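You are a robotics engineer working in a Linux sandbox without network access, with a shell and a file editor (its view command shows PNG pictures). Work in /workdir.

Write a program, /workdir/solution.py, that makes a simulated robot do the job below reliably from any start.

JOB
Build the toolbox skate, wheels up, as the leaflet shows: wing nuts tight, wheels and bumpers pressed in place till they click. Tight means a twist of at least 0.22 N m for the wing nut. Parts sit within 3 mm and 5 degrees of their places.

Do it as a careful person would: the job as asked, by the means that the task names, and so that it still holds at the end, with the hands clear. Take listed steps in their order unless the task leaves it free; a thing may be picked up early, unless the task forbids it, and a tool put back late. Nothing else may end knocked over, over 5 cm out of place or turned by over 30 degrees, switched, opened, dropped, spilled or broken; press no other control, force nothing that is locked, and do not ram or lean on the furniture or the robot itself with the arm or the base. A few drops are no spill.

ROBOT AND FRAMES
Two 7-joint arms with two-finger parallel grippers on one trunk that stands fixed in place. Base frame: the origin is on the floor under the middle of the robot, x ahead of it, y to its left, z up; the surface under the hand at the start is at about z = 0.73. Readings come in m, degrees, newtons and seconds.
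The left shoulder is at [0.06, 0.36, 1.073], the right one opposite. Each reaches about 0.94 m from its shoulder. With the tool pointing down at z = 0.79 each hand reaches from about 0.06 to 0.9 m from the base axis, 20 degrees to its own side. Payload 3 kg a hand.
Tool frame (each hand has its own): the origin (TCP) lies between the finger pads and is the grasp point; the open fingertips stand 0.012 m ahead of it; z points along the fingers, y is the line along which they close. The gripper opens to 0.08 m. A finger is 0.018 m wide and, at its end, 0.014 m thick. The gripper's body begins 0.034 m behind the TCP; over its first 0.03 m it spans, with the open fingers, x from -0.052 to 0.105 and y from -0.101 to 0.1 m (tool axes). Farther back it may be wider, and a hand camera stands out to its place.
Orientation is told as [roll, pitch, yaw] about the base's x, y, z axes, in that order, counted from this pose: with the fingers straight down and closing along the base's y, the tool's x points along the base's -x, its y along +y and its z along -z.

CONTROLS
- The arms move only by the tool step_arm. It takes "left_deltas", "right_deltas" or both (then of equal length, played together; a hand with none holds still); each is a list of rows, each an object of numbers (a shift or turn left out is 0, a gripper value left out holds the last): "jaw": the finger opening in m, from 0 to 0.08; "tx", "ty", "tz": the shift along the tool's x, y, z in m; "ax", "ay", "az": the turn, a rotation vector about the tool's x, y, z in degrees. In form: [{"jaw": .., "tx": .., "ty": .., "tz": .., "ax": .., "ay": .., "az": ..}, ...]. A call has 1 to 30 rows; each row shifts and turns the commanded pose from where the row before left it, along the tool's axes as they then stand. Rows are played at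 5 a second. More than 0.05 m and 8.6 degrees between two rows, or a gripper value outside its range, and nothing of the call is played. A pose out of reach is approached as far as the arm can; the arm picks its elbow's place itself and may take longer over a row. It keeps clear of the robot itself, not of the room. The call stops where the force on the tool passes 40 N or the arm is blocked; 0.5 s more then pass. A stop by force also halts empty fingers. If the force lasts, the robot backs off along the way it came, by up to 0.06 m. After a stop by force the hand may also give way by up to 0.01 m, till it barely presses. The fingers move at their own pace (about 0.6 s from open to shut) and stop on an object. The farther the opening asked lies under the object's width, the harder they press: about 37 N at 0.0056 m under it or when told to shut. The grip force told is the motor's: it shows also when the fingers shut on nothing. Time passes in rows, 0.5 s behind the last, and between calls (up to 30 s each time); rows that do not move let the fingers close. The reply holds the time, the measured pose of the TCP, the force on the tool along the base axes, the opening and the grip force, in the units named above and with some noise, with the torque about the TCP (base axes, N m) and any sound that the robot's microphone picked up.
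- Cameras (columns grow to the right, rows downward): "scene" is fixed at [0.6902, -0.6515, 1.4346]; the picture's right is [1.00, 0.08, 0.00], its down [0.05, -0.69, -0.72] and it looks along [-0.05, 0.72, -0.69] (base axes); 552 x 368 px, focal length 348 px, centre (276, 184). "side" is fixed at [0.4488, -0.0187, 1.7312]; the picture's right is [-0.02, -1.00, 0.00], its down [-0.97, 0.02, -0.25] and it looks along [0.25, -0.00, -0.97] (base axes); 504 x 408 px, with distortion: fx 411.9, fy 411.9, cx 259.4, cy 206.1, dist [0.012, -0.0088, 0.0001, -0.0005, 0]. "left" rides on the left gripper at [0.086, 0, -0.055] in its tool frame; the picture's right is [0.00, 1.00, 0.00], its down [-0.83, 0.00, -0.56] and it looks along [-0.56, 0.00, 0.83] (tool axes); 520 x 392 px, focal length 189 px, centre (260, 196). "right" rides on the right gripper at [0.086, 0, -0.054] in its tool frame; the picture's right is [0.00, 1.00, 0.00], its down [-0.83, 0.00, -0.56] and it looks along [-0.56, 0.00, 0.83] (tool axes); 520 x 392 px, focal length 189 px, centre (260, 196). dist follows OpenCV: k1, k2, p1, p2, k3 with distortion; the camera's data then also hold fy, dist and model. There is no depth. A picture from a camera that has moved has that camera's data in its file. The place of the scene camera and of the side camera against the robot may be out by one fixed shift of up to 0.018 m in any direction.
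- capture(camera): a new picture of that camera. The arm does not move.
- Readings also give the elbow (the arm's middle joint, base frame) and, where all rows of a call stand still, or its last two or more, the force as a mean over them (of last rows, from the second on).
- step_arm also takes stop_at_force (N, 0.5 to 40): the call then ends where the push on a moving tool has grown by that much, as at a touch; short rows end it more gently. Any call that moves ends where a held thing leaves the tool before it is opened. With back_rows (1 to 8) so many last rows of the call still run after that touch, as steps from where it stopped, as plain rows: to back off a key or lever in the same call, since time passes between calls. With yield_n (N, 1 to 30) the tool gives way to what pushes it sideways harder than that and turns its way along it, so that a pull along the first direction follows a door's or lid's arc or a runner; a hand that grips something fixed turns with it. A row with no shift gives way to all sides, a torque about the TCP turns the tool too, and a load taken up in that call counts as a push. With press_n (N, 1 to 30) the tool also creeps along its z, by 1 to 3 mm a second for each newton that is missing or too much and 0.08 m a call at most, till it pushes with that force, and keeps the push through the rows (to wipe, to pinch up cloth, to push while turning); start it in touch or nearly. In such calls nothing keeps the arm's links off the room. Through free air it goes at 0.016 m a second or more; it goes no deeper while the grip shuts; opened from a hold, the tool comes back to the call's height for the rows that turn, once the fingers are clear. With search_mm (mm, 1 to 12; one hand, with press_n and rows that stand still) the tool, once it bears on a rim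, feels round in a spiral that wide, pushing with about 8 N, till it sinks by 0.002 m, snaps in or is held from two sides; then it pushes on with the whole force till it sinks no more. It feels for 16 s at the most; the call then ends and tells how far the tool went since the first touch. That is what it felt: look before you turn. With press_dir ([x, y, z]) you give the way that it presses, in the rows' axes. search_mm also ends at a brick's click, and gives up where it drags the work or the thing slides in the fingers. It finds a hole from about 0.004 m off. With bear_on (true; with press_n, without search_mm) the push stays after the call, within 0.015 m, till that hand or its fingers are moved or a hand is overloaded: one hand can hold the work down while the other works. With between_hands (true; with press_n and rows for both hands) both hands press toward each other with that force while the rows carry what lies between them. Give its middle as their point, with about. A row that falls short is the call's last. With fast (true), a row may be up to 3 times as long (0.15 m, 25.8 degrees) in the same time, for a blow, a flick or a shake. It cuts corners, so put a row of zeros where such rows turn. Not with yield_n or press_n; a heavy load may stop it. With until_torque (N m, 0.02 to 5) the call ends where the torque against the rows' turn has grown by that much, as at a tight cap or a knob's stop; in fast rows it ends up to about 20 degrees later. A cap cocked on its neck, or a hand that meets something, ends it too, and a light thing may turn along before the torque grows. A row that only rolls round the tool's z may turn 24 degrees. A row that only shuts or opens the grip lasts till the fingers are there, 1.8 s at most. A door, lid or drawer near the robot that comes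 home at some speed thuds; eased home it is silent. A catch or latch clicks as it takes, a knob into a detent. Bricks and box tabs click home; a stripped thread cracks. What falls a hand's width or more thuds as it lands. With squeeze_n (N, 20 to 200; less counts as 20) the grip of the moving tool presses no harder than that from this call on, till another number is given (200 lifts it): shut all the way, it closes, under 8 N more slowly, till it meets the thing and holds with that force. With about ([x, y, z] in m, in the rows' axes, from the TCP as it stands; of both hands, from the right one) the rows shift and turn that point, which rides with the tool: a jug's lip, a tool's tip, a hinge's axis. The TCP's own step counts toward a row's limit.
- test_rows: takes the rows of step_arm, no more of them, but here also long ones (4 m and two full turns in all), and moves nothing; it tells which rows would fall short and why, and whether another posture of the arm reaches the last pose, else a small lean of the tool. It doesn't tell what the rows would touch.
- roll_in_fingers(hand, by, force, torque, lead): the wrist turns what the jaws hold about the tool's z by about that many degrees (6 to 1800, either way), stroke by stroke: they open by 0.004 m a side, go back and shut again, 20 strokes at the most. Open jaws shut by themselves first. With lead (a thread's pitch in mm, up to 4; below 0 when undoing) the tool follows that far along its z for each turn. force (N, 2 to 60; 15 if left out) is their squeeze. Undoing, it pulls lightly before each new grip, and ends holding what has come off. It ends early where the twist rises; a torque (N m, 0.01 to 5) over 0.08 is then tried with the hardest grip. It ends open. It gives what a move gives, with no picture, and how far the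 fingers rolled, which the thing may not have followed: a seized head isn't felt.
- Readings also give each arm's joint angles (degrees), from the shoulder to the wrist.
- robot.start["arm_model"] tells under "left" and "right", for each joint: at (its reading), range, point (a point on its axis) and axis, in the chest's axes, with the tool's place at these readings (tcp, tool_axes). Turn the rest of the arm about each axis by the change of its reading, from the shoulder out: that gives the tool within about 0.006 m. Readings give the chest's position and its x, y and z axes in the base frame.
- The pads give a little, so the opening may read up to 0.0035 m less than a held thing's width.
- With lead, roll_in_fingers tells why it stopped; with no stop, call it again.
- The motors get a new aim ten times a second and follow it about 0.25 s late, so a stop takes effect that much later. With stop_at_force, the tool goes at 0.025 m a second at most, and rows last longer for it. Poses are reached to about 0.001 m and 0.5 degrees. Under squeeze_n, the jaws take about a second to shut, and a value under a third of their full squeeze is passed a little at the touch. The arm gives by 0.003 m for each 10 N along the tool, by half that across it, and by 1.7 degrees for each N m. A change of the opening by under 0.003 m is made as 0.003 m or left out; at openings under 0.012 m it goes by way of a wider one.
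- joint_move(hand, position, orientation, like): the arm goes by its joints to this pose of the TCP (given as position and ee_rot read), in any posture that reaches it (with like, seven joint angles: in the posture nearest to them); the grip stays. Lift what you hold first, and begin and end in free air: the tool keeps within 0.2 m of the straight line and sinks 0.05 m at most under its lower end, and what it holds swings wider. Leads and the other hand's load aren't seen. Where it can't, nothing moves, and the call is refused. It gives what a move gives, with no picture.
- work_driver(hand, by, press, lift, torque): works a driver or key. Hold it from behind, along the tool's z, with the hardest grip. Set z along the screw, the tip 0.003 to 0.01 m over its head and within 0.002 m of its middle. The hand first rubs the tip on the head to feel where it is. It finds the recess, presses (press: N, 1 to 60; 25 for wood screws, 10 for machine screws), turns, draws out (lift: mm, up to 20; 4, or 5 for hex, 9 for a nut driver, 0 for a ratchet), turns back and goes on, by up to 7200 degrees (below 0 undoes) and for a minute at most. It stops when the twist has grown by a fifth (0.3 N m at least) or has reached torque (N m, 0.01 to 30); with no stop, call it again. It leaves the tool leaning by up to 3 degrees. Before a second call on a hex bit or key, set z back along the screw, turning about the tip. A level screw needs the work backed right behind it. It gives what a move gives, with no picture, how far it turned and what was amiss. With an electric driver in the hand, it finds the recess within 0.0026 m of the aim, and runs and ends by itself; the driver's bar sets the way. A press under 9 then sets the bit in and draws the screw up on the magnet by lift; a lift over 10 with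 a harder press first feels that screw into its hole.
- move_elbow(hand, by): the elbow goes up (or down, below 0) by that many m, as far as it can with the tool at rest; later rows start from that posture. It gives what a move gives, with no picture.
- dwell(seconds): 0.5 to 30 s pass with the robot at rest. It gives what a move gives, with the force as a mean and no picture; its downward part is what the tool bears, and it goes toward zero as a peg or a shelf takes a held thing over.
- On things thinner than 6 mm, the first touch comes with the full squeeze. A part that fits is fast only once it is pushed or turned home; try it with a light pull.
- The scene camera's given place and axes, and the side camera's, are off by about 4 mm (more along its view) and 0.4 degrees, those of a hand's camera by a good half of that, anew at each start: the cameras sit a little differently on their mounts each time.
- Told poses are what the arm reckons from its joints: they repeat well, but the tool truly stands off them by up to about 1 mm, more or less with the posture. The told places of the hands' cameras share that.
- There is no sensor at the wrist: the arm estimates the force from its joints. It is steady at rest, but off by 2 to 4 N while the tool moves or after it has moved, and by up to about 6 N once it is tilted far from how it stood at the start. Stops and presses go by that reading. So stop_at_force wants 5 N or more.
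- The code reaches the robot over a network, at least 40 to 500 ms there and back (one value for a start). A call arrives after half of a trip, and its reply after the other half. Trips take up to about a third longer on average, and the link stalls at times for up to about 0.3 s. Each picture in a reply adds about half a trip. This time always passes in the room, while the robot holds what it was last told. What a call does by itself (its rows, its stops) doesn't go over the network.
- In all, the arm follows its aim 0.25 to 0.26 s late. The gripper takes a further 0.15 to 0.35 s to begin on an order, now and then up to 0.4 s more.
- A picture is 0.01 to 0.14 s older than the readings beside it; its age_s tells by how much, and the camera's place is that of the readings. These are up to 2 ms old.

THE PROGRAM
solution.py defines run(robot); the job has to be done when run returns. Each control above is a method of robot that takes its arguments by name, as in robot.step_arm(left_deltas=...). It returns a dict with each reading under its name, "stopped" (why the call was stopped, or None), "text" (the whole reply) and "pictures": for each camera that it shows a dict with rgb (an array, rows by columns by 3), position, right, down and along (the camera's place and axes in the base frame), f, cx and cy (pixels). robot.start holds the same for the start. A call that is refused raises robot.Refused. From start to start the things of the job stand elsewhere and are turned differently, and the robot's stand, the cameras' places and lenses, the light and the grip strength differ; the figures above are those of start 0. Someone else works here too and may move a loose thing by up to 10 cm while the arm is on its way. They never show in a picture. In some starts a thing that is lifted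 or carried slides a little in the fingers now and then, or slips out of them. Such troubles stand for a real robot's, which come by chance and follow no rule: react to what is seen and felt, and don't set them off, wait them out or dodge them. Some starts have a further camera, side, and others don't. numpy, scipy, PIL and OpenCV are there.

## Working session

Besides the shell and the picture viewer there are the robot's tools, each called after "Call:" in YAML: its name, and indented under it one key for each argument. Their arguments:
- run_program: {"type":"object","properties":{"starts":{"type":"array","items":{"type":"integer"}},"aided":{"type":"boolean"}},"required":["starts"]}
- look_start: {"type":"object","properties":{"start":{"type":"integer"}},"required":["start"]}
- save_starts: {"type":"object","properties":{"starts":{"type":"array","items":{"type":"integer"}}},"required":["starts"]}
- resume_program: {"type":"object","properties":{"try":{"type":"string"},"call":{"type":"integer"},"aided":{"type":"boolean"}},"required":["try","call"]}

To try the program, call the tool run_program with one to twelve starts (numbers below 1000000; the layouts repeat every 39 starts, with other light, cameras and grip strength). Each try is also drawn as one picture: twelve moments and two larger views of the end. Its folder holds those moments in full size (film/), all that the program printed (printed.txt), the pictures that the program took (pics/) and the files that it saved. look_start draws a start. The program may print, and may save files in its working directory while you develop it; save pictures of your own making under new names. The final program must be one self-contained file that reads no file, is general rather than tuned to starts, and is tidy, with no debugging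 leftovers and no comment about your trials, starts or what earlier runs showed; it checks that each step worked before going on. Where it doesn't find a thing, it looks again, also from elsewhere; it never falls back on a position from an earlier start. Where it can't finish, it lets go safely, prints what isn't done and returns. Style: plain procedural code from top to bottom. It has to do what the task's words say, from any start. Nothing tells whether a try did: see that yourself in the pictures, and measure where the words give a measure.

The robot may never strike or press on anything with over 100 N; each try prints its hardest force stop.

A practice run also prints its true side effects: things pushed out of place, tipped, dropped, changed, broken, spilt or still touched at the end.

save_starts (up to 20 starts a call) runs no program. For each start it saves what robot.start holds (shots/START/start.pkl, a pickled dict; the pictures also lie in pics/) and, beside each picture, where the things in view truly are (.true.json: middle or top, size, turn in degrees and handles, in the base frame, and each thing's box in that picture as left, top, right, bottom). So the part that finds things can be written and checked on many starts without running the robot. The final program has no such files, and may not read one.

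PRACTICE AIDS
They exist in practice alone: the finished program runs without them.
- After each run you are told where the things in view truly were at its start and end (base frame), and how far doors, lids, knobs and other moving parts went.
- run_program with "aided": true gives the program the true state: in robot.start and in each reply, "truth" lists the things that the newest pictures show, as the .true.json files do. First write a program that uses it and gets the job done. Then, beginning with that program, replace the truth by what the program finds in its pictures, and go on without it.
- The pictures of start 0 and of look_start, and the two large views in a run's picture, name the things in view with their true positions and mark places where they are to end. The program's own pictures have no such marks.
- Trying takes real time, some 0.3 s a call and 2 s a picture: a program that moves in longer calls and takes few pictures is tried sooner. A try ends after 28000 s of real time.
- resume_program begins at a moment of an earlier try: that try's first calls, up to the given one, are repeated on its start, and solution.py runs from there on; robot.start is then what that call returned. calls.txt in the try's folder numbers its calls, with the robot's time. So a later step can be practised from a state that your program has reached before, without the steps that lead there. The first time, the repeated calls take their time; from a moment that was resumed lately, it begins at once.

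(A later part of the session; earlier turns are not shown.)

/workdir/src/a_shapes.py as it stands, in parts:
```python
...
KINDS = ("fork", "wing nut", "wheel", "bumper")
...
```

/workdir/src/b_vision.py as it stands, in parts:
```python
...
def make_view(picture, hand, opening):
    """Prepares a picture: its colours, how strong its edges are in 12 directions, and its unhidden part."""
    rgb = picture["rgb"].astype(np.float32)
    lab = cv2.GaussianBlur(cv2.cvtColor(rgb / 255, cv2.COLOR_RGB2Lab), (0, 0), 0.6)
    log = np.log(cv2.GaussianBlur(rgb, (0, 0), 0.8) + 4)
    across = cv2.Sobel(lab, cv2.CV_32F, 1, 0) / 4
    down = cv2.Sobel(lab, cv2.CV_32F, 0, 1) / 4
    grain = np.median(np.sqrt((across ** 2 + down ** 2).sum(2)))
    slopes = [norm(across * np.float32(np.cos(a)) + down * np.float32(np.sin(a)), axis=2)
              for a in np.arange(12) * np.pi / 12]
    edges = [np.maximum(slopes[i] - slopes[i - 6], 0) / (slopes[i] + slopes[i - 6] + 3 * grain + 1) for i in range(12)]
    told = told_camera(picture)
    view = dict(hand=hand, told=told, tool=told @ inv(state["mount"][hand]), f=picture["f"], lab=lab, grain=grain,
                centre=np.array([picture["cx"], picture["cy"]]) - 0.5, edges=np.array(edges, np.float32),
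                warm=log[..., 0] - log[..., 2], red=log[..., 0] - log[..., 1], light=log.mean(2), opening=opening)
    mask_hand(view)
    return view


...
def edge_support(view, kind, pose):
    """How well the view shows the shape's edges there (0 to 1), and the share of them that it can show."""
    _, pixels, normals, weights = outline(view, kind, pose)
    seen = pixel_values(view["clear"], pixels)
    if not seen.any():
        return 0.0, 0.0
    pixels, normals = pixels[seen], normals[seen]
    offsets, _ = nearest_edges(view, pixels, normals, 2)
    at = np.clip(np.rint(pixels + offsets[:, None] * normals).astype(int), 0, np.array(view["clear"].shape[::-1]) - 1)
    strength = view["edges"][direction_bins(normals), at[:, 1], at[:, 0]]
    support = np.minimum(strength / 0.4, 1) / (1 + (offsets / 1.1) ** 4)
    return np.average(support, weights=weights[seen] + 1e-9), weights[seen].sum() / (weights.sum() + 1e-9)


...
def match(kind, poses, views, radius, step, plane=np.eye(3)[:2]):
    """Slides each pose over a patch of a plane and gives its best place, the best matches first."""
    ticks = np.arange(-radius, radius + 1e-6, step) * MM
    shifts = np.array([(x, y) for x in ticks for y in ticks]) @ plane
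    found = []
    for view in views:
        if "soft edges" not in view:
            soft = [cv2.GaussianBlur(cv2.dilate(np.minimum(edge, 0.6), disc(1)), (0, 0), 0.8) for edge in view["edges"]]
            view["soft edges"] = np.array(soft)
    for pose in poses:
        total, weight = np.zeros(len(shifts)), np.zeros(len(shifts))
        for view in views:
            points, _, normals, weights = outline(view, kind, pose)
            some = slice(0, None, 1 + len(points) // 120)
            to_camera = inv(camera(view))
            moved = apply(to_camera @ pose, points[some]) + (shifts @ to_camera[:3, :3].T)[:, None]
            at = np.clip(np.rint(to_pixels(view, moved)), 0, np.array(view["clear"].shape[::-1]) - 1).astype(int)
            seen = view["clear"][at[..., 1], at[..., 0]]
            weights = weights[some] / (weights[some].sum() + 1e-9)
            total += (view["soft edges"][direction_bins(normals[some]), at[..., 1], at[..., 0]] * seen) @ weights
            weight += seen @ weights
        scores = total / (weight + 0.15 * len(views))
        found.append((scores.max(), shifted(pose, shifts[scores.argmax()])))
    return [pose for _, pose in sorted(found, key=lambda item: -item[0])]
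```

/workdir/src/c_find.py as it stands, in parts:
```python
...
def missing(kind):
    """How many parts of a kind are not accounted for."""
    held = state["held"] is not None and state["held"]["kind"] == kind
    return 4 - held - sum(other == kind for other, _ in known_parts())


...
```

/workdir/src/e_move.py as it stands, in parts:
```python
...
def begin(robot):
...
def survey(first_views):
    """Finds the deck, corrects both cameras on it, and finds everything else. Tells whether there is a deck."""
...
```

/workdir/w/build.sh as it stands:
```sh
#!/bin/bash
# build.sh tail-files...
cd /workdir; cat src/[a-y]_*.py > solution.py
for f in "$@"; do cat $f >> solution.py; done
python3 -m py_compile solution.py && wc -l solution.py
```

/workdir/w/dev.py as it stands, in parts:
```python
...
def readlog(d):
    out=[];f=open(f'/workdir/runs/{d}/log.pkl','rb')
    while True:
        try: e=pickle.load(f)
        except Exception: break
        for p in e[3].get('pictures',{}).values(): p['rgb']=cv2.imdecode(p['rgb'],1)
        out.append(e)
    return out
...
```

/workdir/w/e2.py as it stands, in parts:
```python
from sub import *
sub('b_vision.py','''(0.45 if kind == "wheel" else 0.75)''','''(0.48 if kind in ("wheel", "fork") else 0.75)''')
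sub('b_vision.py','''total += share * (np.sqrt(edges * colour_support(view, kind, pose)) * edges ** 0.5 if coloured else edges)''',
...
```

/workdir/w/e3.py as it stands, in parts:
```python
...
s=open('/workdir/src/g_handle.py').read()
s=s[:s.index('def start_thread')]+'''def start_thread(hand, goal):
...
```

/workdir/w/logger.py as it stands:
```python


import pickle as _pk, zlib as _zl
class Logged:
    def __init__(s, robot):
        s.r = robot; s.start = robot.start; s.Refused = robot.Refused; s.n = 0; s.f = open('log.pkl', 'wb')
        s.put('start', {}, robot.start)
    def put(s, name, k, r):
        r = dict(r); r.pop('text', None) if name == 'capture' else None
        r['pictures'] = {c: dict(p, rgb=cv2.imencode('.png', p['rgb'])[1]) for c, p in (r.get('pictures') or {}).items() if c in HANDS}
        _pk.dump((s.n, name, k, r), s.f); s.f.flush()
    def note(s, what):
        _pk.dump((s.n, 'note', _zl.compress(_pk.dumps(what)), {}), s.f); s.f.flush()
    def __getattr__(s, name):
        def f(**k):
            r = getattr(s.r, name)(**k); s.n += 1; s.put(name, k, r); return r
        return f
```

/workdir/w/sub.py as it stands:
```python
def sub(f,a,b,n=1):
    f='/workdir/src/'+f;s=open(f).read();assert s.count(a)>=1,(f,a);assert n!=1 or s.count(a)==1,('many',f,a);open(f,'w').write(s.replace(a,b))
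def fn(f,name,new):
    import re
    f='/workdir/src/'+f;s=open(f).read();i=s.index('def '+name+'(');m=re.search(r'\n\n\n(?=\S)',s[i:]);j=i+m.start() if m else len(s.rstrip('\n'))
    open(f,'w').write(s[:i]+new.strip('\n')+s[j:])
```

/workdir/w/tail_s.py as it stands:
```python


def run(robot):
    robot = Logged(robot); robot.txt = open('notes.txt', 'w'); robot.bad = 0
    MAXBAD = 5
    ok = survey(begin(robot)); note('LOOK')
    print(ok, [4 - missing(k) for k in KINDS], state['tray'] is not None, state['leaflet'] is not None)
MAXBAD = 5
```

Call:
run_program:
  starts: [42,62,63,74,56,66,53,77,55,57,58,59]

```text
start 42: the simulator could not run this start; take another

start 62: the simulator could not run this start; take another

start 63: the program ran to its end; ended at 46 s after 20 calls; force stops 0; side effects: none; picture: runs/012_start63/film.png
truly, at the start (base frame, m): wheel fork middle [0.578, 0.316, 0.751], turned 64.0 degrees; wheel fork middle [0.509, 0.227, 0.751], turned -67.0 degrees; wheel fork middle [0.768, 0.205, 0.751], turned 40.0 degrees; wheel fork middle [0.39, -0.031, 0.751], turned -140.0 degrees; wing nut middle [0.707, -0.244, 0.739], turned -47.0 degrees; wing nut middle [0.522, -0.33, 0.739], turned 74.0 degrees; wing nut middle [0.919, -0.29, 0.739], turned -123.0 degrees; wing nut middle [0.41, -0.277, 0.739], turned 0.0 degrees; skate wheel middle [0.732, 0.049, 0.76], turned -86.0 degrees; skate wheel middle [0.737, -0.021, 0.76], turned -86.0 degrees; skate wheel middle [0.742, -0.091, 0.76], turned -86.0 degrees; skate wheel middle [0.424, -0.142, 0.75], turned -155.0 degrees; corner bumper middle [0.636, -0.311, 0.737], turned 150.0 degrees; corner bumper middle [0.467, -0.325, 0.737], turned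 -82.0 degrees; corner bumper middle [0.775, -0.294, 0.737], turned 26.0 degrees; corner bumper middle [0.696, -0.409, 0.737], turned 172.0 degrees
truly, at the end (base frame, m): wheel fork middle [0.578, 0.316, 0.751], turned 64.0 degrees; wheel fork middle [0.509, 0.227, 0.751], turned -67.0 degrees; wheel fork middle [0.768, 0.205, 0.751], turned 40.0 degrees; wheel fork middle [0.39, -0.031, 0.751], turned -140.0 degrees; wing nut middle [0.707, -0.244, 0.739], turned -47.0 degrees; wing nut middle [0.522, -0.33, 0.739], turned 74.0 degrees; wing nut middle [0.919, -0.29, 0.739], turned -123.0 degrees; wing nut middle [0.41, -0.277, 0.739], turned 0.0 degrees; skate wheel middle [0.732, 0.049, 0.76], turned -86.0 degrees; skate wheel middle [0.737, -0.021, 0.76], turned -86.0 degrees; skate wheel middle [0.742, -0.091, 0.76], turned -86.0 degrees; skate wheel middle [0.424, -0.142, 0.75], turned -155.0 degrees; corner bumper middle [0.636, -0.311, 0.737], turned 150.0 degrees; corner bumper middle [0.467, -0.325, 0.737], turned -82.0 degrees; corner bumper middle [0.775, -0.294, 0.737], turned 26.0 degrees; corner bumper middle [0.696, -0.409, 0.737], turned 172.0 degrees
True [4, 3, 4, 4] True True

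start 74: the simulator could not run this start; take another

start 56: the program ran to its end; ended at 35 s after 18 calls; force stops 0; side effects: none; picture: runs/012_start56/film.png
truly, at the start (base frame, m): wheel fork middle [0.582, 0.5, 0.751], turned 107.0 degrees; wheel fork middle [0.412, 0.129, 0.751], turned 8.0 degrees; wheel fork middle [0.707, 0.324, 0.751], turned 166.0 degrees; wheel fork middle [0.845, 0.402, 0.751], turned -98.0 degrees; wing nut middle [0.622, -0.152, 0.739], turned -13.0 degrees; wing nut middle [0.703, -0.157, 0.739], turned 93.0 degrees; wing nut middle [0.498, 0.043, 0.739], turned 90.0 degrees; wing nut middle [0.453, -0.302, 0.739], turned -59.0 degrees; skate wheel middle [0.464, 0.365, 0.75], turned -105.0 degrees; skate wheel middle [0.76, 0.117, 0.76], turned -91.0 degrees; skate wheel middle [0.837, -0.261, 0.75], turned -94.0 degrees; skate wheel middle [0.779, -0.079, 0.749], turned -94.0 degrees; corner bumper middle [0.471, -0.026, 0.737], turned -175.0 degrees; corner bumper middle [0.365, -0.042, 0.737], turned 162.0 degrees; corner bumper middle [0.743, -0.247, 0.737], turned -56.0 degrees; corner bumper middle [0.56, -0.153, 0.737], turned 159.0 degrees
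truly, at the end (base frame, m): wheel fork middle [0.582, 0.5, 0.751], turned 107.0 degrees; wheel fork middle [0.412, 0.129, 0.751], turned 8.0 degrees; wheel fork middle [0.707, 0.324, 0.751], turned 166.0 degrees; wheel fork middle [0.845, 0.402, 0.751], turned -98.0 degrees; wing nut middle [0.622, -0.152, 0.739], turned -13.0 degrees; wing nut middle [0.703, -0.157, 0.739], turned 93.0 degrees; wing nut middle [0.498, 0.043, 0.739], turned 90.0 degrees; wing nut middle [0.453, -0.302, 0.739], turned -59.0 degrees; skate wheel middle [0.464, 0.365, 0.75], turned -105.0 degrees; skate wheel middle [0.76, 0.117, 0.76], turned -91.0 degrees; skate wheel middle [0.837, -0.261, 0.75], turned -94.0 degrees; skate wheel middle [0.779, -0.079, 0.749], turned -94.0 degrees; corner bumper middle [0.471, -0.026, 0.737], turned -175.0 degrees; corner bumper middle [0.365, -0.042, 0.737], turned 162.0 degrees; corner bumper middle [0.743, -0.247, 0.737], turned -56.0 degrees; corner bumper middle [0.56, -0.153, 0.737], turned 159.0 degrees
True [4, 4, 4, 4] True True

start 66: the simulator could not run this start; take another

start 53: the program ran to its end; ended at 40 s after 20 calls; force stops 0; side effects: none; picture: runs/012_start53/film.png
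truly, at the start (base frame, m): wheel fork middle [0.627, 0.271, 0.751], turned 105.0 degrees; wheel fork middle [0.573, 0.355, 0.751], turned 99.0 degrees; wheel fork middle [0.865, 0.318, 0.751], turned 176.0 degrees; wheel fork middle [0.742, 0.334, 0.751], turned -134.0 degrees; wing nut middle [0.833, -0.259, 0.739], turned -129.0 degrees; wing nut middle [0.673, -0.359, 0.739], turned -37.0 degrees; wing nut middle [0.536, -0.37, 0.739], turned 2.0 degrees; wing nut middle [0.539, -0.214, 0.739], turned -34.0 degrees; skate wheel middle [0.769, 0.084, 0.76], turned -89.0 degrees; skate wheel middle [0.794, 0.193, 0.75], turned 97.0 degrees; skate wheel middle [0.742, -0.268, 0.75], turned -152.0 degrees; skate wheel middle [0.924, -0.285, 0.75], turned -81.0 degrees; corner bumper middle [0.49, -0.084, 0.737], turned -5.0 degrees; corner bumper middle [0.743, -0.37, 0.737], turned 36.0 degrees; corner bumper middle [0.812, -0.203, 0.737], turned 6.0 degrees; corner bumper middle [0.461, -0.335, 0.737], turned 56.0 degrees
truly, at the end (base frame, m): wheel fork middle [0.627, 0.271, 0.751], turned 105.0 degrees; wheel fork middle [0.573, 0.355, 0.751], turned 99.0 degrees; wheel fork middle [0.865, 0.318, 0.751], turned 176.0 degrees; wheel fork middle [0.742, 0.334, 0.751], turned -134.0 degrees; wing nut middle [0.833, -0.259, 0.739], turned -129.0 degrees; wing nut middle [0.673, -0.359, 0.739], turned -37.0 degrees; wing nut middle [0.536, -0.37, 0.739], turned 2.0 degrees; wing nut middle [0.539, -0.214, 0.739], turned -34.0 degrees; skate wheel middle [0.769, 0.084, 0.76], turned -89.0 degrees; skate wheel middle [0.794, 0.193, 0.75], turned 97.0 degrees; skate wheel middle [0.742, -0.268, 0.75], turned -152.0 degrees; skate wheel middle [0.924, -0.285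, 0.75], turned -81.0 degrees; corner bumper middle [0.49, -0.084, 0.737], turned -5.0 degrees; corner bumper middle [0.743, -0.37, 0.737], turned 36.0 degrees; corner bumper middle [0.812, -0.203, 0.737], turned 6.0 degrees; corner bumper middle [0.461, -0.335, 0.737], turned 56.0 degrees
True [4, 4, 4, 4] True True

start 77: the program ran to its end; ended at 45 s after 20 calls; force stops 0; side effects: none; picture: runs/012_start77/film.png
truly, at the start (base frame, m): wheel fork middle [0.405, 0.034, 0.751], turned -60.0 degrees; wheel fork middle [0.733, 0.409, 0.751], turned 129.0 degrees; wheel fork middle [0.788, 0.211, 0.751], turned -9.0 degrees; wheel fork middle [0.921, 0.316, 0.751], turned 32.0 degrees; wing nut middle [0.754, -0.333, 0.739], turned -99.0 degrees; wing nut middle [0.486, -0.224, 0.739], turned -149.0 degrees; wing nut middle [0.518, -0.008, 0.739], turned -118.0 degrees; wing nut middle [0.406, -0.217, 0.739], turned -34.0 degrees; skate wheel middle [0.697, 0.292, 0.75], turned -89.0 degrees; skate wheel middle [0.798, 0.046, 0.76], turned -88.0 degrees; skate wheel middle [0.877, -0.356, 0.75], turned 134.0 degrees; skate wheel middle [0.84, -0.196, 0.75], turned 57.0 degrees; corner bumper middle [0.65, -0.288, 0.737], turned -24.0 degrees; corner bumper middle [0.541, -0.399, 0.737], turned -95.0 degrees; corner bumper middle [0.737, -0.237, 0.737], turned -50.0 degrees; corner bumper middle [0.751, -0.402, 0.737], turned 127.0 degrees
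truly, at the end (base frame, m): wheel fork middle [0.405, 0.034, 0.751], turned -60.0 degrees; wheel fork middle [0.733, 0.409, 0.751], turned 129.0 degrees; wheel fork middle [0.788, 0.211, 0.751], turned -9.0 degrees; wheel fork middle [0.921, 0.316, 0.751], turned 32.0 degrees; wing nut middle [0.754, -0.333, 0.739], turned -99.0 degrees; wing nut middle [0.486, -0.224, 0.739], turned -149.0 degrees; wing nut middle [0.518, -0.008, 0.739], turned -118.0 degrees; wing nut middle [0.406, -0.217, 0.739], turned -34.0 degrees; skate wheel middle [0.697, 0.292, 0.75], turned -89.0 degrees; skate wheel middle [0.798, 0.046, 0.76], turned -88.0 degrees; skate wheel middle [0.877, -0.356, 0.75], turned 134.0 degrees; skate wheel middle [0.84, -0.196, 0.75], turned 57.0 degrees; corner bumper middle [0.65, -0.288, 0.737], turned -24.0 degrees; corner bumper middle [0.541, -0.399, 0.737], turned -95.0 degrees; corner bumper middle [0.737, -0.237, 0.737], turned -50.0 degrees; corner bumper middle [0.751, -0.402, 0.737], turned 127.0 degrees
True [4, 4, 4, 4] True True

start 55: the program ran to its end; ended at 41 s after 18 calls; force stops 0; side effects: none; picture: runs/012_start55/film.png
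truly, at the start (base frame, m): wheel fork middle [0.571, 0.384, 0.751], turned -106.0 degrees; wheel fork middle [0.461, 0.334, 0.751], turned 25.0 degrees; wheel fork middle [0.714, 0.367, 0.751], turned -59.0 degrees; wheel fork middle [0.759, 0.495, 0.751], turned 80.0 degrees; wing nut middle [0.589, -0.101, 0.739], turned -97.0 degrees; wing nut middle [0.742, -0.218, 0.739], turned -158.0 degrees; wing nut middle [0.8, -0.092, 0.739], turned -148.0 degrees; wing nut middle [0.704, 0.123, 0.739], turned 90.0 degrees; skate wheel middle [0.853, 0.424, 0.75], turned -103.0 degrees; skate wheel middle [0.677, -0.088, 0.75], turned -32.0 degrees; skate wheel middle [0.765, 0.151, 0.756], turned 31.0 degrees; skate wheel middle [0.414, 0.016, 0.75], turned -104.0 degrees; corner bumper middle [0.616, -0.164, 0.737], turned 52.0 degrees; corner bumper middle [0.678, -0.242, 0.737], turned -63.0 degrees; corner bumper middle [0.846, -0.23, 0.737], turned 164.0 degrees; corner bumper middle [0.489, -0.232, 0.737], turned 59.0 degrees
truly, at the end (base frame, m): wheel fork middle [0.571, 0.384, 0.751], turned -106.0 degrees; wheel fork middle [0.461, 0.334, 0.751], turned 25.0 degrees; wheel fork middle [0.714, 0.367, 0.751], turned -59.0 degrees; wheel fork middle [0.759, 0.495, 0.751], turned 80.0 degrees; wing nut middle [0.589, -0.101, 0.739], turned -97.0 degrees; wing nut middle [0.742, -0.218, 0.739], turned -158.0 degrees; wing nut middle [0.8, -0.092, 0.739], turned -148.0 degrees; wing nut middle [0.704, 0.123, 0.739], turned 90.0 degrees; skate wheel middle [0.853, 0.424, 0.75], turned -103.0 degrees; skate wheel middle [0.677, -0.088, 0.75], turned -32.0 degrees; skate wheel middle [0.765, 0.151, 0.756], turned 31.0 degrees; skate wheel middle [0.414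, 0.016, 0.75], turned -104.0 degrees; corner bumper middle [0.616, -0.164, 0.737], turned 52.0 degrees; corner bumper middle [0.678, -0.242, 0.737], turned -63.0 degrees; corner bumper middle [0.846, -0.23, 0.737], turned 164.0 degrees; corner bumper middle [0.489, -0.232, 0.737], turned 59.0 degrees
True [4, 4, 4, 4] True True

start 57: the program ran to its end; ended at 34 s after 18 calls; force stops 0; side effects: none; picture: runs/012_start57/film.png
truly, at the start (base frame, m): wheel fork middle [0.516, 0.396, 0.751], turned -173.0 degrees; wheel fork middle [0.578, 0.513, 0.751], turned -139.0 degrees; wheel fork middle [0.609, 0.386, 0.751], turned -27.0 degrees; wheel fork middle [0.751, 0.399, 0.751], turned 65.0 degrees; wing nut middle [0.868, -0.139, 0.739], turned 70.0 degrees; wing nut middle [0.625, -0.22, 0.739], turned 91.0 degrees; wing nut middle [0.5, -0.161, 0.739], turned -129.0 degrees; wing nut middle [0.691, -0.154, 0.739], turned -53.0 degrees; skate wheel middle [0.735, 0.31, 0.75], turned -75.0 degrees; skate wheel middle [0.706, 0.217, 0.749], turned -175.0 degrees; skate wheel middle [0.755, 0.104, 0.76], turned -90.0 degrees; skate wheel middle [0.709, -0.027, 0.75], turned 140.0 degrees; corner bumper middle [0.452, -0.081, 0.737], turned 33.0 degrees; corner bumper middle [0.771, -0.202, 0.737], turned -84.0 degrees; corner bumper middle [0.693, -0.091, 0.737], turned -82.0 degrees; corner bumper middle [0.541, -0.068, 0.737], turned 12.0 degrees
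truly, at the end (base frame, m): wheel fork middle [0.516, 0.396, 0.751], turned -173.0 degrees; wheel fork middle [0.578, 0.513, 0.751], turned -139.0 degrees; wheel fork middle [0.609, 0.386, 0.751], turned -27.0 degrees; wheel fork middle [0.751, 0.399, 0.751], turned 65.0 degrees; wing nut middle [0.868, -0.139, 0.739], turned 70.0 degrees; wing nut middle [0.625, -0.22, 0.739], turned 91.0 degrees; wing nut middle [0.5, -0.161, 0.739], turned -129.0 degrees; wing nut middle [0.691, -0.154, 0.739], turned -53.0 degrees; skate wheel middle [0.735, 0.31, 0.75], turned -75.0 degrees; skate wheel middle [0.706, 0.217, 0.749], turned -175.0 degrees; skate wheel middle [0.755, 0.104, 0.76], turned -90.0 degrees; skate wheel middle [0.709, -0.027, 0.75], turned 140.0 degrees; corner bumper middle [0.452, -0.081, 0.737], turned 33.0 degrees; corner bumper middle [0.771, -0.202, 0.737], turned -84.0 degrees; corner bumper middle [0.693, -0.091, 0.737], turned -82.0 degrees; corner bumper middle [0.541, -0.068, 0.737], turned 12.0 degrees
True [4, 4, 4, 4] True True

start 58: the program ran to its end; ended at 41 s after 19 calls; force stops 0; side effects: none; picture: runs/012_start58/film.png
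truly, at the start (base frame, m): wheel fork middle [0.826, 0.253, 0.751], turned -108.0 degrees; wheel fork middle [0.63, 0.29, 0.751], turned -14.0 degrees; wheel fork middle [0.728, 0.348, 0.751], turned 170.0 degrees; wheel fork middle [0.493, 0.359, 0.751], turned -149.0 degrees; wing nut middle [0.444, -0.103, 0.739], turned -105.0 degrees; wing nut middle [0.346, -0.301, 0.739], turned 110.0 degrees; wing nut middle [0.675, -0.252, 0.739], turned 164.0 degrees; wing nut middle [0.504, -0.236, 0.739], turned -102.0 degrees; skate wheel middle [0.456, 0.085, 0.75], turned 142.0 degrees; skate wheel middle [0.455, 0.159, 0.75], turned -32.0 degrees; skate wheel middle [0.758, -0.37, 0.75], turned 25.0 degrees; skate wheel middle [0.747, -0.229, 0.75], turned -130.0 degrees; corner bumper middle [0.877, -0.329, 0.737], turned 3.0 degrees; corner bumper middle [0.462, -0.42, 0.737], turned -3.0 degrees; corner bumper middle [0.435, -0.255, 0.737], turned -97.0 degrees; corner bumper middle [0.832, -0.263, 0.737], turned 76.0 degrees
truly, at the end (base frame, m): wheel fork middle [0.826, 0.253, 0.751], turned -108.0 degrees; wheel fork middle [0.63, 0.29, 0.751], turned -14.0 degrees; wheel fork middle [0.728, 0.348, 0.751], turned 170.0 degrees; wheel fork middle [0.493, 0.359, 0.751], turned -149.0 degrees; wing nut middle [0.444, -0.103, 0.739], turned -105.0 degrees; wing nut middle [0.346, -0.301, 0.739], turned 110.0 degrees; wing nut middle [0.675, -0.252, 0.739], turned 164.0 degrees; wing nut middle [0.504, -0.236, 0.739], turned -102.0 degrees; skate wheel middle [0.456, 0.085, 0.75], turned 142.0 degrees; skate wheel middle [0.455, 0.159, 0.75], turned -32.0 degrees; skate wheel middle [0.758, -0.37, 0.75], turned 25.0 degrees; skate wheel middle [0.747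, -0.229, 0.75], turned -130.0 degrees; corner bumper middle [0.877, -0.329, 0.737], turned 3.0 degrees; corner bumper middle [0.462, -0.42, 0.737], turned -3.0 degrees; corner bumper middle [0.435, -0.255, 0.737], turned -97.0 degrees; corner bumper middle [0.832, -0.263, 0.737], turned 76.0 degrees
True [4, 4, 4, 4] True True

start 59: the simulator could not run this start; take another
```

```bash
cd /workdir; ls runs | grep 012; for s in 42 62 74 66 59; do ls -la runs/012_start$s 2>/dev/null | head; done; free -m; cat /sys/fs/cgroup/memory.events 2>/dev/null; cat /sys/fs/cgroup/memory.max /sys/fs/cgroup/memory.peak 2>/dev/null; df -h /workdir | tail -1; du -sh runs
```

```text
012_start42
012_start53
012_start55
012_start56
012_start57
012_start58
012_start59
012_start62
012_start63
012_start66
012_start74
012_start77
total 3128
drwxr-xr-x  4 agent agent    4096 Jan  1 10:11 .
drwxr-xr-x 27 agent agent    4096 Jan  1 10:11 ..
drwxr-xr-x  2 agent agent    4096 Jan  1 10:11 .link
-rw-r--r--  1 agent agent 3093238 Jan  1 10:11 log.pkl
-rw-r--r--  1 agent agent       0 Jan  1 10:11 notes.txt
drwxr-xr-x  2 agent agent    4096 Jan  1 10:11 pics
-rw-r--r--  1 agent agent       0 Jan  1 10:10 printed.txt
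-rw-r--r--  1 agent agent   88101 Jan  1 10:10 solution.py
total 3084
drwxr-xr-x  4 agent agent    4096 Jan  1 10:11 .
drwxr-xr-x 27 agent agent    4096 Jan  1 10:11 ..
drwxr-xr-x  2 agent agent    4096 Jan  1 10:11 .link
-rw-r--r--  1 agent agent 3047879 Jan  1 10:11 log.pkl
-rw-r--r--  1 agent agent       0 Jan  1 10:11 notes.txt
drwxr-xr-x  2 agent agent    4096 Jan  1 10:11 pics
-rw-r--r--  1 agent agent       0 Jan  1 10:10 printed.txt
-rw-r--r--  1 agent agent   88101 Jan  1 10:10 solution.py
total 2884
drwxr-xr-x  4 agent agent    4096 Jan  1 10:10 .
drwxr-xr-x 27 agent agent    4096 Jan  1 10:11 ..
drwxr-xr-x  2 agent agent    4096 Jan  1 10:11 .link
-rw-r--r--  1 agent agent 2845220 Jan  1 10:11 log.pkl
-rw-r--r--  1 agent agent       0 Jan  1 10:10 notes.txt
drwxr-xr-x  2 agent agent    4096 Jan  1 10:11 pics
-rw-r--r--  1 agent agent       0 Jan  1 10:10 printed.txt
-rw-r--r--  1 agent agent   88101 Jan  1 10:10 solution.py
total 2468
drwxr-xr-x  4 agent agent    4096 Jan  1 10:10 .
drwxr-xr-x 27 agent agent    4096 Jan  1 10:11 ..
drwxr-xr-x  2 agent agent    4096 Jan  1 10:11 .link
-rw-r--r--  1 agent agent 2420519 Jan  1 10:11 log.pkl
-rw-r--r--  1 agent agent       0 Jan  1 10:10 notes.txt
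drwxr-xr-x  2 agent agent    4096 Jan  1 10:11 pics
-rw-r--r--  1 agent agent       0 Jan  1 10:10 printed.txt
-rw-r--r--  1 agent agent   88101 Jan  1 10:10 solution.py
total 2588
drwxr-xr-x  4 agent agent    4096 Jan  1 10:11 .
drwxr-xr-x 27 agent agent    4096 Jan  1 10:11 ..
drwxr-xr-x  2 agent agent    4096 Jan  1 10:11 .link
-rw-r--r--  1 agent agent 2543601 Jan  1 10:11 log.pkl
-rw-r--r--  1 agent agent       0 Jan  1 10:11 notes.txt
drwxr-xr-x  2 agent agent    4096 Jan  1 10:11 pics
-rw-r--r--  1 agent agent       0 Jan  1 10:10 printed.txt
-rw-r--r--  1 agent agent   88101 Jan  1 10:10 solution.py
               total        used        free      shared  buff/cache   available
Mem:            3984         277        3803          13          55        3707
Swap:              0           0           0
/dev/vda        252G  2.0G   80G   3% /
474M	runs
```

```bash
cd /workdir/w && (dmesg 2>/dev/null | grep -i -E "oom|killed" | tail -3); cat > replay.py <<'E'
exec(open('dev.py').read())
import resource
class Replay:
    """Plays back the logged replies of a survey."""
    class Refused(Exception): pass
    def __init__(s,L): s.start=L[0][3];s.L=[e for e in L[1:] if e[1]!='note'];s.i=0
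    def __getattr__(s,name):
        def f(**k):
            e=s.L[s.i];s.i+=1
            assert e[1]==name,(e[1],name)
            return e[3]
        return f
if __name__=='__main__':
    L=readlog(sys.argv[1]);print('rss',resource.getrusage(0).ru_maxrss//1024)
    t=time.time();survey(begin(Replay(L)));print([4-missing(k) for k in KINDS],time.time()-t,'rss',resource.getrusage(0).ru_maxrss//1024)
E
python3 replay.py 012_start63
```

```text
rss 101
[4, 3, 4, 4] 18.59546971321106 rss 398
```

```bash
cd /workdir/src && cat > ../w/e5.py <<'E'
from sub import sub,fn
sub('b_vision.py','''    edges = [np.maximum(slopes[i] - slopes[i - 6], 0) / (slopes[i] + slopes[i - 6] + 3 * grain + 1) for i in range(12)]
''','''    edges = [(255 * np.maximum(slopes[i] - slopes[i - 6], 0) / (slopes[i] + slopes[i - 6] + 3 * grain + 1)).astype(np.uint8)
             for i in range(12)]
''')
sub('b_vision.py','edges=np.array(edges, np.float32),','edges=np.array(edges),')
sub('b_vision.py','np.minimum(strength / 0.4, 1)','np.minimum(strength / 100, 1)')
sub('b_vision.py','np.minimum(edge, 0.6)','np.minimum(edge, 150)')
E
PYTHONPATH=/workdir/w python3 ../w/e5.py; cd ../w; python3 replay.py 012_start63; cd ..; w/build.sh w/logger.py w/tail_s.py; rm -rf runs/012_start{42,62,74,66,59}
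```

```text
rss 102
[4, 3, 4, 4] 17.983686685562134 rss 256
1850 solution.py
```

Call:
run_program:
  starts: [42,62,74,66]

```text
start 42: the program ran to its end; ended at 37 s after 20 calls; force stops 0; side effects: none; picture: runs/013_start42/film.png
truly, at the start (base frame, m): wheel fork middle [0.492, 0.036, 0.751], turned -91.0 degrees; wheel fork middle [0.581, 0.242, 0.751], turned 39.0 degrees; wheel fork middle [0.947, 0.308, 0.751], turned 167.0 degrees; wheel fork middle [0.681, 0.289, 0.751], turned 143.0 degrees; wing nut middle [0.839, -0.184, 0.739], turned 137.0 degrees; wing nut middle [0.506, -0.104, 0.739], turned -49.0 degrees; wing nut middle [0.843, -0.38, 0.739], turned -176.0 degrees; wing nut middle [0.722, -0.217, 0.739], turned 156.0 degrees; skate wheel middle [0.805, 0.25, 0.75], turned 2.0 degrees; skate wheel middle [0.857, 0.155, 0.749], turned 79.0 degrees; skate wheel middle [0.855, -0.007, 0.756], turned -1.0 degrees; skate wheel middle [0.621, -0.265, 0.75], turned -19.0 degrees; corner bumper middle [0.545, -0.042, 0.737], turned 36.0 degrees; corner bumper middle [0.776, -0.404, 0.737], turned 90.0 degrees; corner bumper middle [0.794, -0.265, 0.737], turned 18.0 degrees; corner bumper middle [0.552, -0.255, 0.737], turned -169.0 degrees
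truly, at the end (base frame, m): wheel fork middle [0.492, 0.036, 0.751], turned -91.0 degrees; wheel fork middle [0.581, 0.242, 0.751], turned 39.0 degrees; wheel fork middle [0.947, 0.308, 0.751], turned 167.0 degrees; wheel fork middle [0.681, 0.289, 0.751], turned 143.0 degrees; wing nut middle [0.839, -0.184, 0.739], turned 137.0 degrees; wing nut middle [0.506, -0.104, 0.739], turned -49.0 degrees; wing nut middle [0.843, -0.38, 0.739], turned -176.0 degrees; wing nut middle [0.722, -0.217, 0.739], turned 156.0 degrees; skate wheel middle [0.805, 0.25, 0.75], turned 2.0 degrees; skate wheel middle [0.857, 0.155, 0.749], turned 79.0 degrees; skate wheel middle [0.855, -0.007, 0.756], turned -1.0 degrees; skate wheel middle [0.621, -0.265, 0.75], turned -19.0 degrees; corner bumper middle [0.545, -0.042, 0.737], turned 36.0 degrees; corner bumper middle [0.776, -0.404, 0.737], turned 90.0 degrees; corner bumper middle [0.794, -0.265, 0.737], turned 18.0 degrees; corner bumper middle [0.552, -0.255, 0.737], turned -169.0 degrees
True [4, 4, 4, 4] True True

start 62: the program ran to its end; ended at 35 s after 18 calls; force stops 0; side effects: none; picture: runs/013_start62/film.png
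truly, at the start (base frame, m): wheel fork middle [0.75, 0.369, 0.751], turned -86.0 degrees; wheel fork middle [0.68, 0.521, 0.751], turned -96.0 degrees; wheel fork middle [0.917, 0.439, 0.751], turned -129.0 degrees; wheel fork middle [0.793, 0.525, 0.751], turned 100.0 degrees; wing nut middle [0.74, -0.241, 0.739], turned 29.0 degrees; wing nut middle [0.501, -0.171, 0.739], turned 2.0 degrees; wing nut middle [0.656, -0.065, 0.739], turned 178.0 degrees; wing nut middle [0.857, -0.257, 0.739], turned 119.0 degrees; skate wheel middle [0.553, 0.236, 0.75], turned 120.0 degrees; skate wheel middle [0.807, 0.195, 0.749], turned 176.0 degrees; skate wheel middle [0.846, 0.31, 0.75], turned 40.0 degrees; skate wheel middle [0.84, -0.048, 0.75], turned 92.0 degrees; corner bumper middle [0.576, 0.038, 0.737], turned -106.0 degrees; corner bumper middle [0.531, -0.059, 0.737], turned 99.0 degrees; corner bumper middle [0.673, -0.204, 0.737], turned -60.0 degrees; corner bumper middle [0.9, -0.197, 0.737], turned -78.0 degrees
truly, at the end (base frame, m): wheel fork middle [0.75, 0.369, 0.751], turned -86.0 degrees; wheel fork middle [0.68, 0.521, 0.751], turned -96.0 degrees; wheel fork middle [0.917, 0.439, 0.751], turned -129.0 degrees; wheel fork middle [0.793, 0.525, 0.751], turned 100.0 degrees; wing nut middle [0.74, -0.241, 0.739], turned 29.0 degrees; wing nut middle [0.501, -0.171, 0.739], turned 2.0 degrees; wing nut middle [0.656, -0.065, 0.739], turned 178.0 degrees; wing nut middle [0.857, -0.257, 0.739], turned 119.0 degrees; skate wheel middle [0.553, 0.236, 0.75], turned 120.0 degrees; skate wheel middle [0.807, 0.195, 0.749], turned 176.0 degrees; skate wheel middle [0.846, 0.31, 0.75], turned 40.0 degrees; skate wheel middle [0.84, -0.048, 0.75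], turned 92.0 degrees; corner bumper middle [0.576, 0.038, 0.737], turned -106.0 degrees; corner bumper middle [0.531, -0.059, 0.737], turned 99.0 degrees; corner bumper middle [0.673, -0.204, 0.737], turned -60.0 degrees; corner bumper middle [0.9, -0.197, 0.737], turned -78.0 degrees
True [4, 3, 4, 4] True True

start 74: the program ran to its end; ended at 37 s after 18 calls; force stops 0; side effects: none; picture: runs/013_start74/film.png
truly, at the start (base frame, m): wheel fork middle [0.46, 0.246, 0.751], turned -149.0 degrees; wheel fork middle [0.503, 0.384, 0.751], turned 54.0 degrees; wheel fork middle [0.864, 0.348, 0.751], turned 31.0 degrees; wheel fork middle [0.71, 0.35, 0.751], turned -48.0 degrees; wing nut middle [0.672, -0.165, 0.739], turned 40.0 degrees; wing nut middle [0.672, -0.349, 0.739], turned 53.0 degrees; wing nut middle [0.911, -0.207, 0.739], turned -52.0 degrees; wing nut middle [0.401, 0.022, 0.739], turned -5.0 degrees; skate wheel middle [0.656, 0.442, 0.75], turned -62.0 degrees; skate wheel middle [0.742, 0.232, 0.75], turned -94.0 degrees; skate wheel middle [0.872, -0.287, 0.75], turned -56.0 degrees; skate wheel middle [0.516, -0.252, 0.75], turned -133.0 degrees; corner bumper middle [0.484, -0.169, 0.737], turned 0.0 degrees; corner bumper middle [0.741, -0.301, 0.737], turned 56.0 degrees; corner bumper middle [0.593, -0.223, 0.737], turned 157.0 degrees; corner bumper middle [0.47, -0.363, 0.737], turned 83.0 degrees
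truly, at the end (base frame, m): wheel fork middle [0.46, 0.246, 0.751], turned -149.0 degrees; wheel fork middle [0.503, 0.384, 0.751], turned 54.0 degrees; wheel fork middle [0.864, 0.348, 0.751], turned 31.0 degrees; wheel fork middle [0.71, 0.35, 0.751], turned -48.0 degrees; wing nut middle [0.672, -0.165, 0.739], turned 40.0 degrees; wing nut middle [0.672, -0.349, 0.739], turned 53.0 degrees; wing nut middle [0.911, -0.207, 0.739], turned -52.0 degrees; wing nut middle [0.401, 0.022, 0.739], turned -5.0 degrees; skate wheel middle [0.656, 0.442, 0.75], turned -62.0 degrees; skate wheel middle [0.742, 0.232, 0.75], turned -94.0 degrees; skate wheel middle [0.872, -0.287, 0.75], turned -56.0 degrees; skate wheel middle [0.516, -0.252, 0.75], turned -133.0 degrees; corner bumper middle [0.484, -0.169, 0.737], turned 0.0 degrees; corner bumper middle [0.741, -0.301, 0.737], turned 56.0 degrees; corner bumper middle [0.593, -0.223, 0.737], turned 157.0 degrees; corner bumper middle [0.47, -0.363, 0.737], turned 83.0 degrees
True [4, 3, 4, 4] True True

start 66: the program ran to its end; ended at 48 s after 20 calls; force stops 0; side effects: none; picture: runs/013_start66/film.png
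truly, at the start (base frame, m): wheel fork middle [0.461, 0.066, 0.751], turned -92.0 degrees; wheel fork middle [0.507, 0.214, 0.751], turned 45.0 degrees; wheel fork middle [0.725, 0.181, 0.751], turned 13.0 degrees; wheel fork middle [0.599, 0.289, 0.751], turned 172.0 degrees; wing nut middle [0.75, -0.299, 0.739], turned 172.0 degrees; wing nut middle [0.462, -0.42, 0.739], turned -72.0 degrees; wing nut middle [0.405, -0.237, 0.739], turned 29.0 degrees; wing nut middle [0.499, -0.265, 0.739], turned 165.0 degrees; skate wheel middle [0.865, 0.314, 0.75], turned 124.0 degrees; skate wheel middle [0.651, -0.323, 0.75], turned 29.0 degrees; skate wheel middle [0.496, -0.192, 0.75], turned 57.0 degrees; skate wheel middle [0.802, 0.086, 0.749], turned 91.0 degrees; corner bumper middle [0.791, -0.376, 0.737], turned -42.0 degrees; corner bumper middle [0.927, -0.357, 0.737], turned 20.0 degrees; corner bumper middle [0.62, -0.393, 0.737], turned 111.0 degrees; corner bumper middle [0.882, -0.433, 0.737], turned -145.0 degrees
truly, at the end (base frame, m): wheel fork middle [0.461, 0.066, 0.751], turned -92.0 degrees; wheel fork middle [0.507, 0.214, 0.751], turned 45.0 degrees; wheel fork middle [0.725, 0.181, 0.751], turned 13.0 degrees; wheel fork middle [0.599, 0.289, 0.751], turned 172.0 degrees; wing nut middle [0.75, -0.299, 0.739], turned 172.0 degrees; wing nut middle [0.462, -0.42, 0.739], turned -72.0 degrees; wing nut middle [0.405, -0.237, 0.739], turned 29.0 degrees; wing nut middle [0.499, -0.265, 0.739], turned 165.0 degrees; skate wheel middle [0.865, 0.314, 0.75], turned 124.0 degrees; skate wheel middle [0.651, -0.323, 0.75], turned 29.0 degrees; skate wheel middle [0.496, -0.192, 0.75], turned 57.0 degrees; skate wheel middle [0.802, 0.086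, 0.749], turned 91.0 degrees; corner bumper middle [0.791, -0.376, 0.737], turned -42.0 degrees; corner bumper middle [0.927, -0.357, 0.737], turned 20.0 degrees; corner bumper middle [0.62, -0.393, 0.737], turned 111.0 degrees; corner bumper middle [0.882, -0.433, 0.737], turned -145.0 degrees
True [4, 4, 4, 4] True True
```

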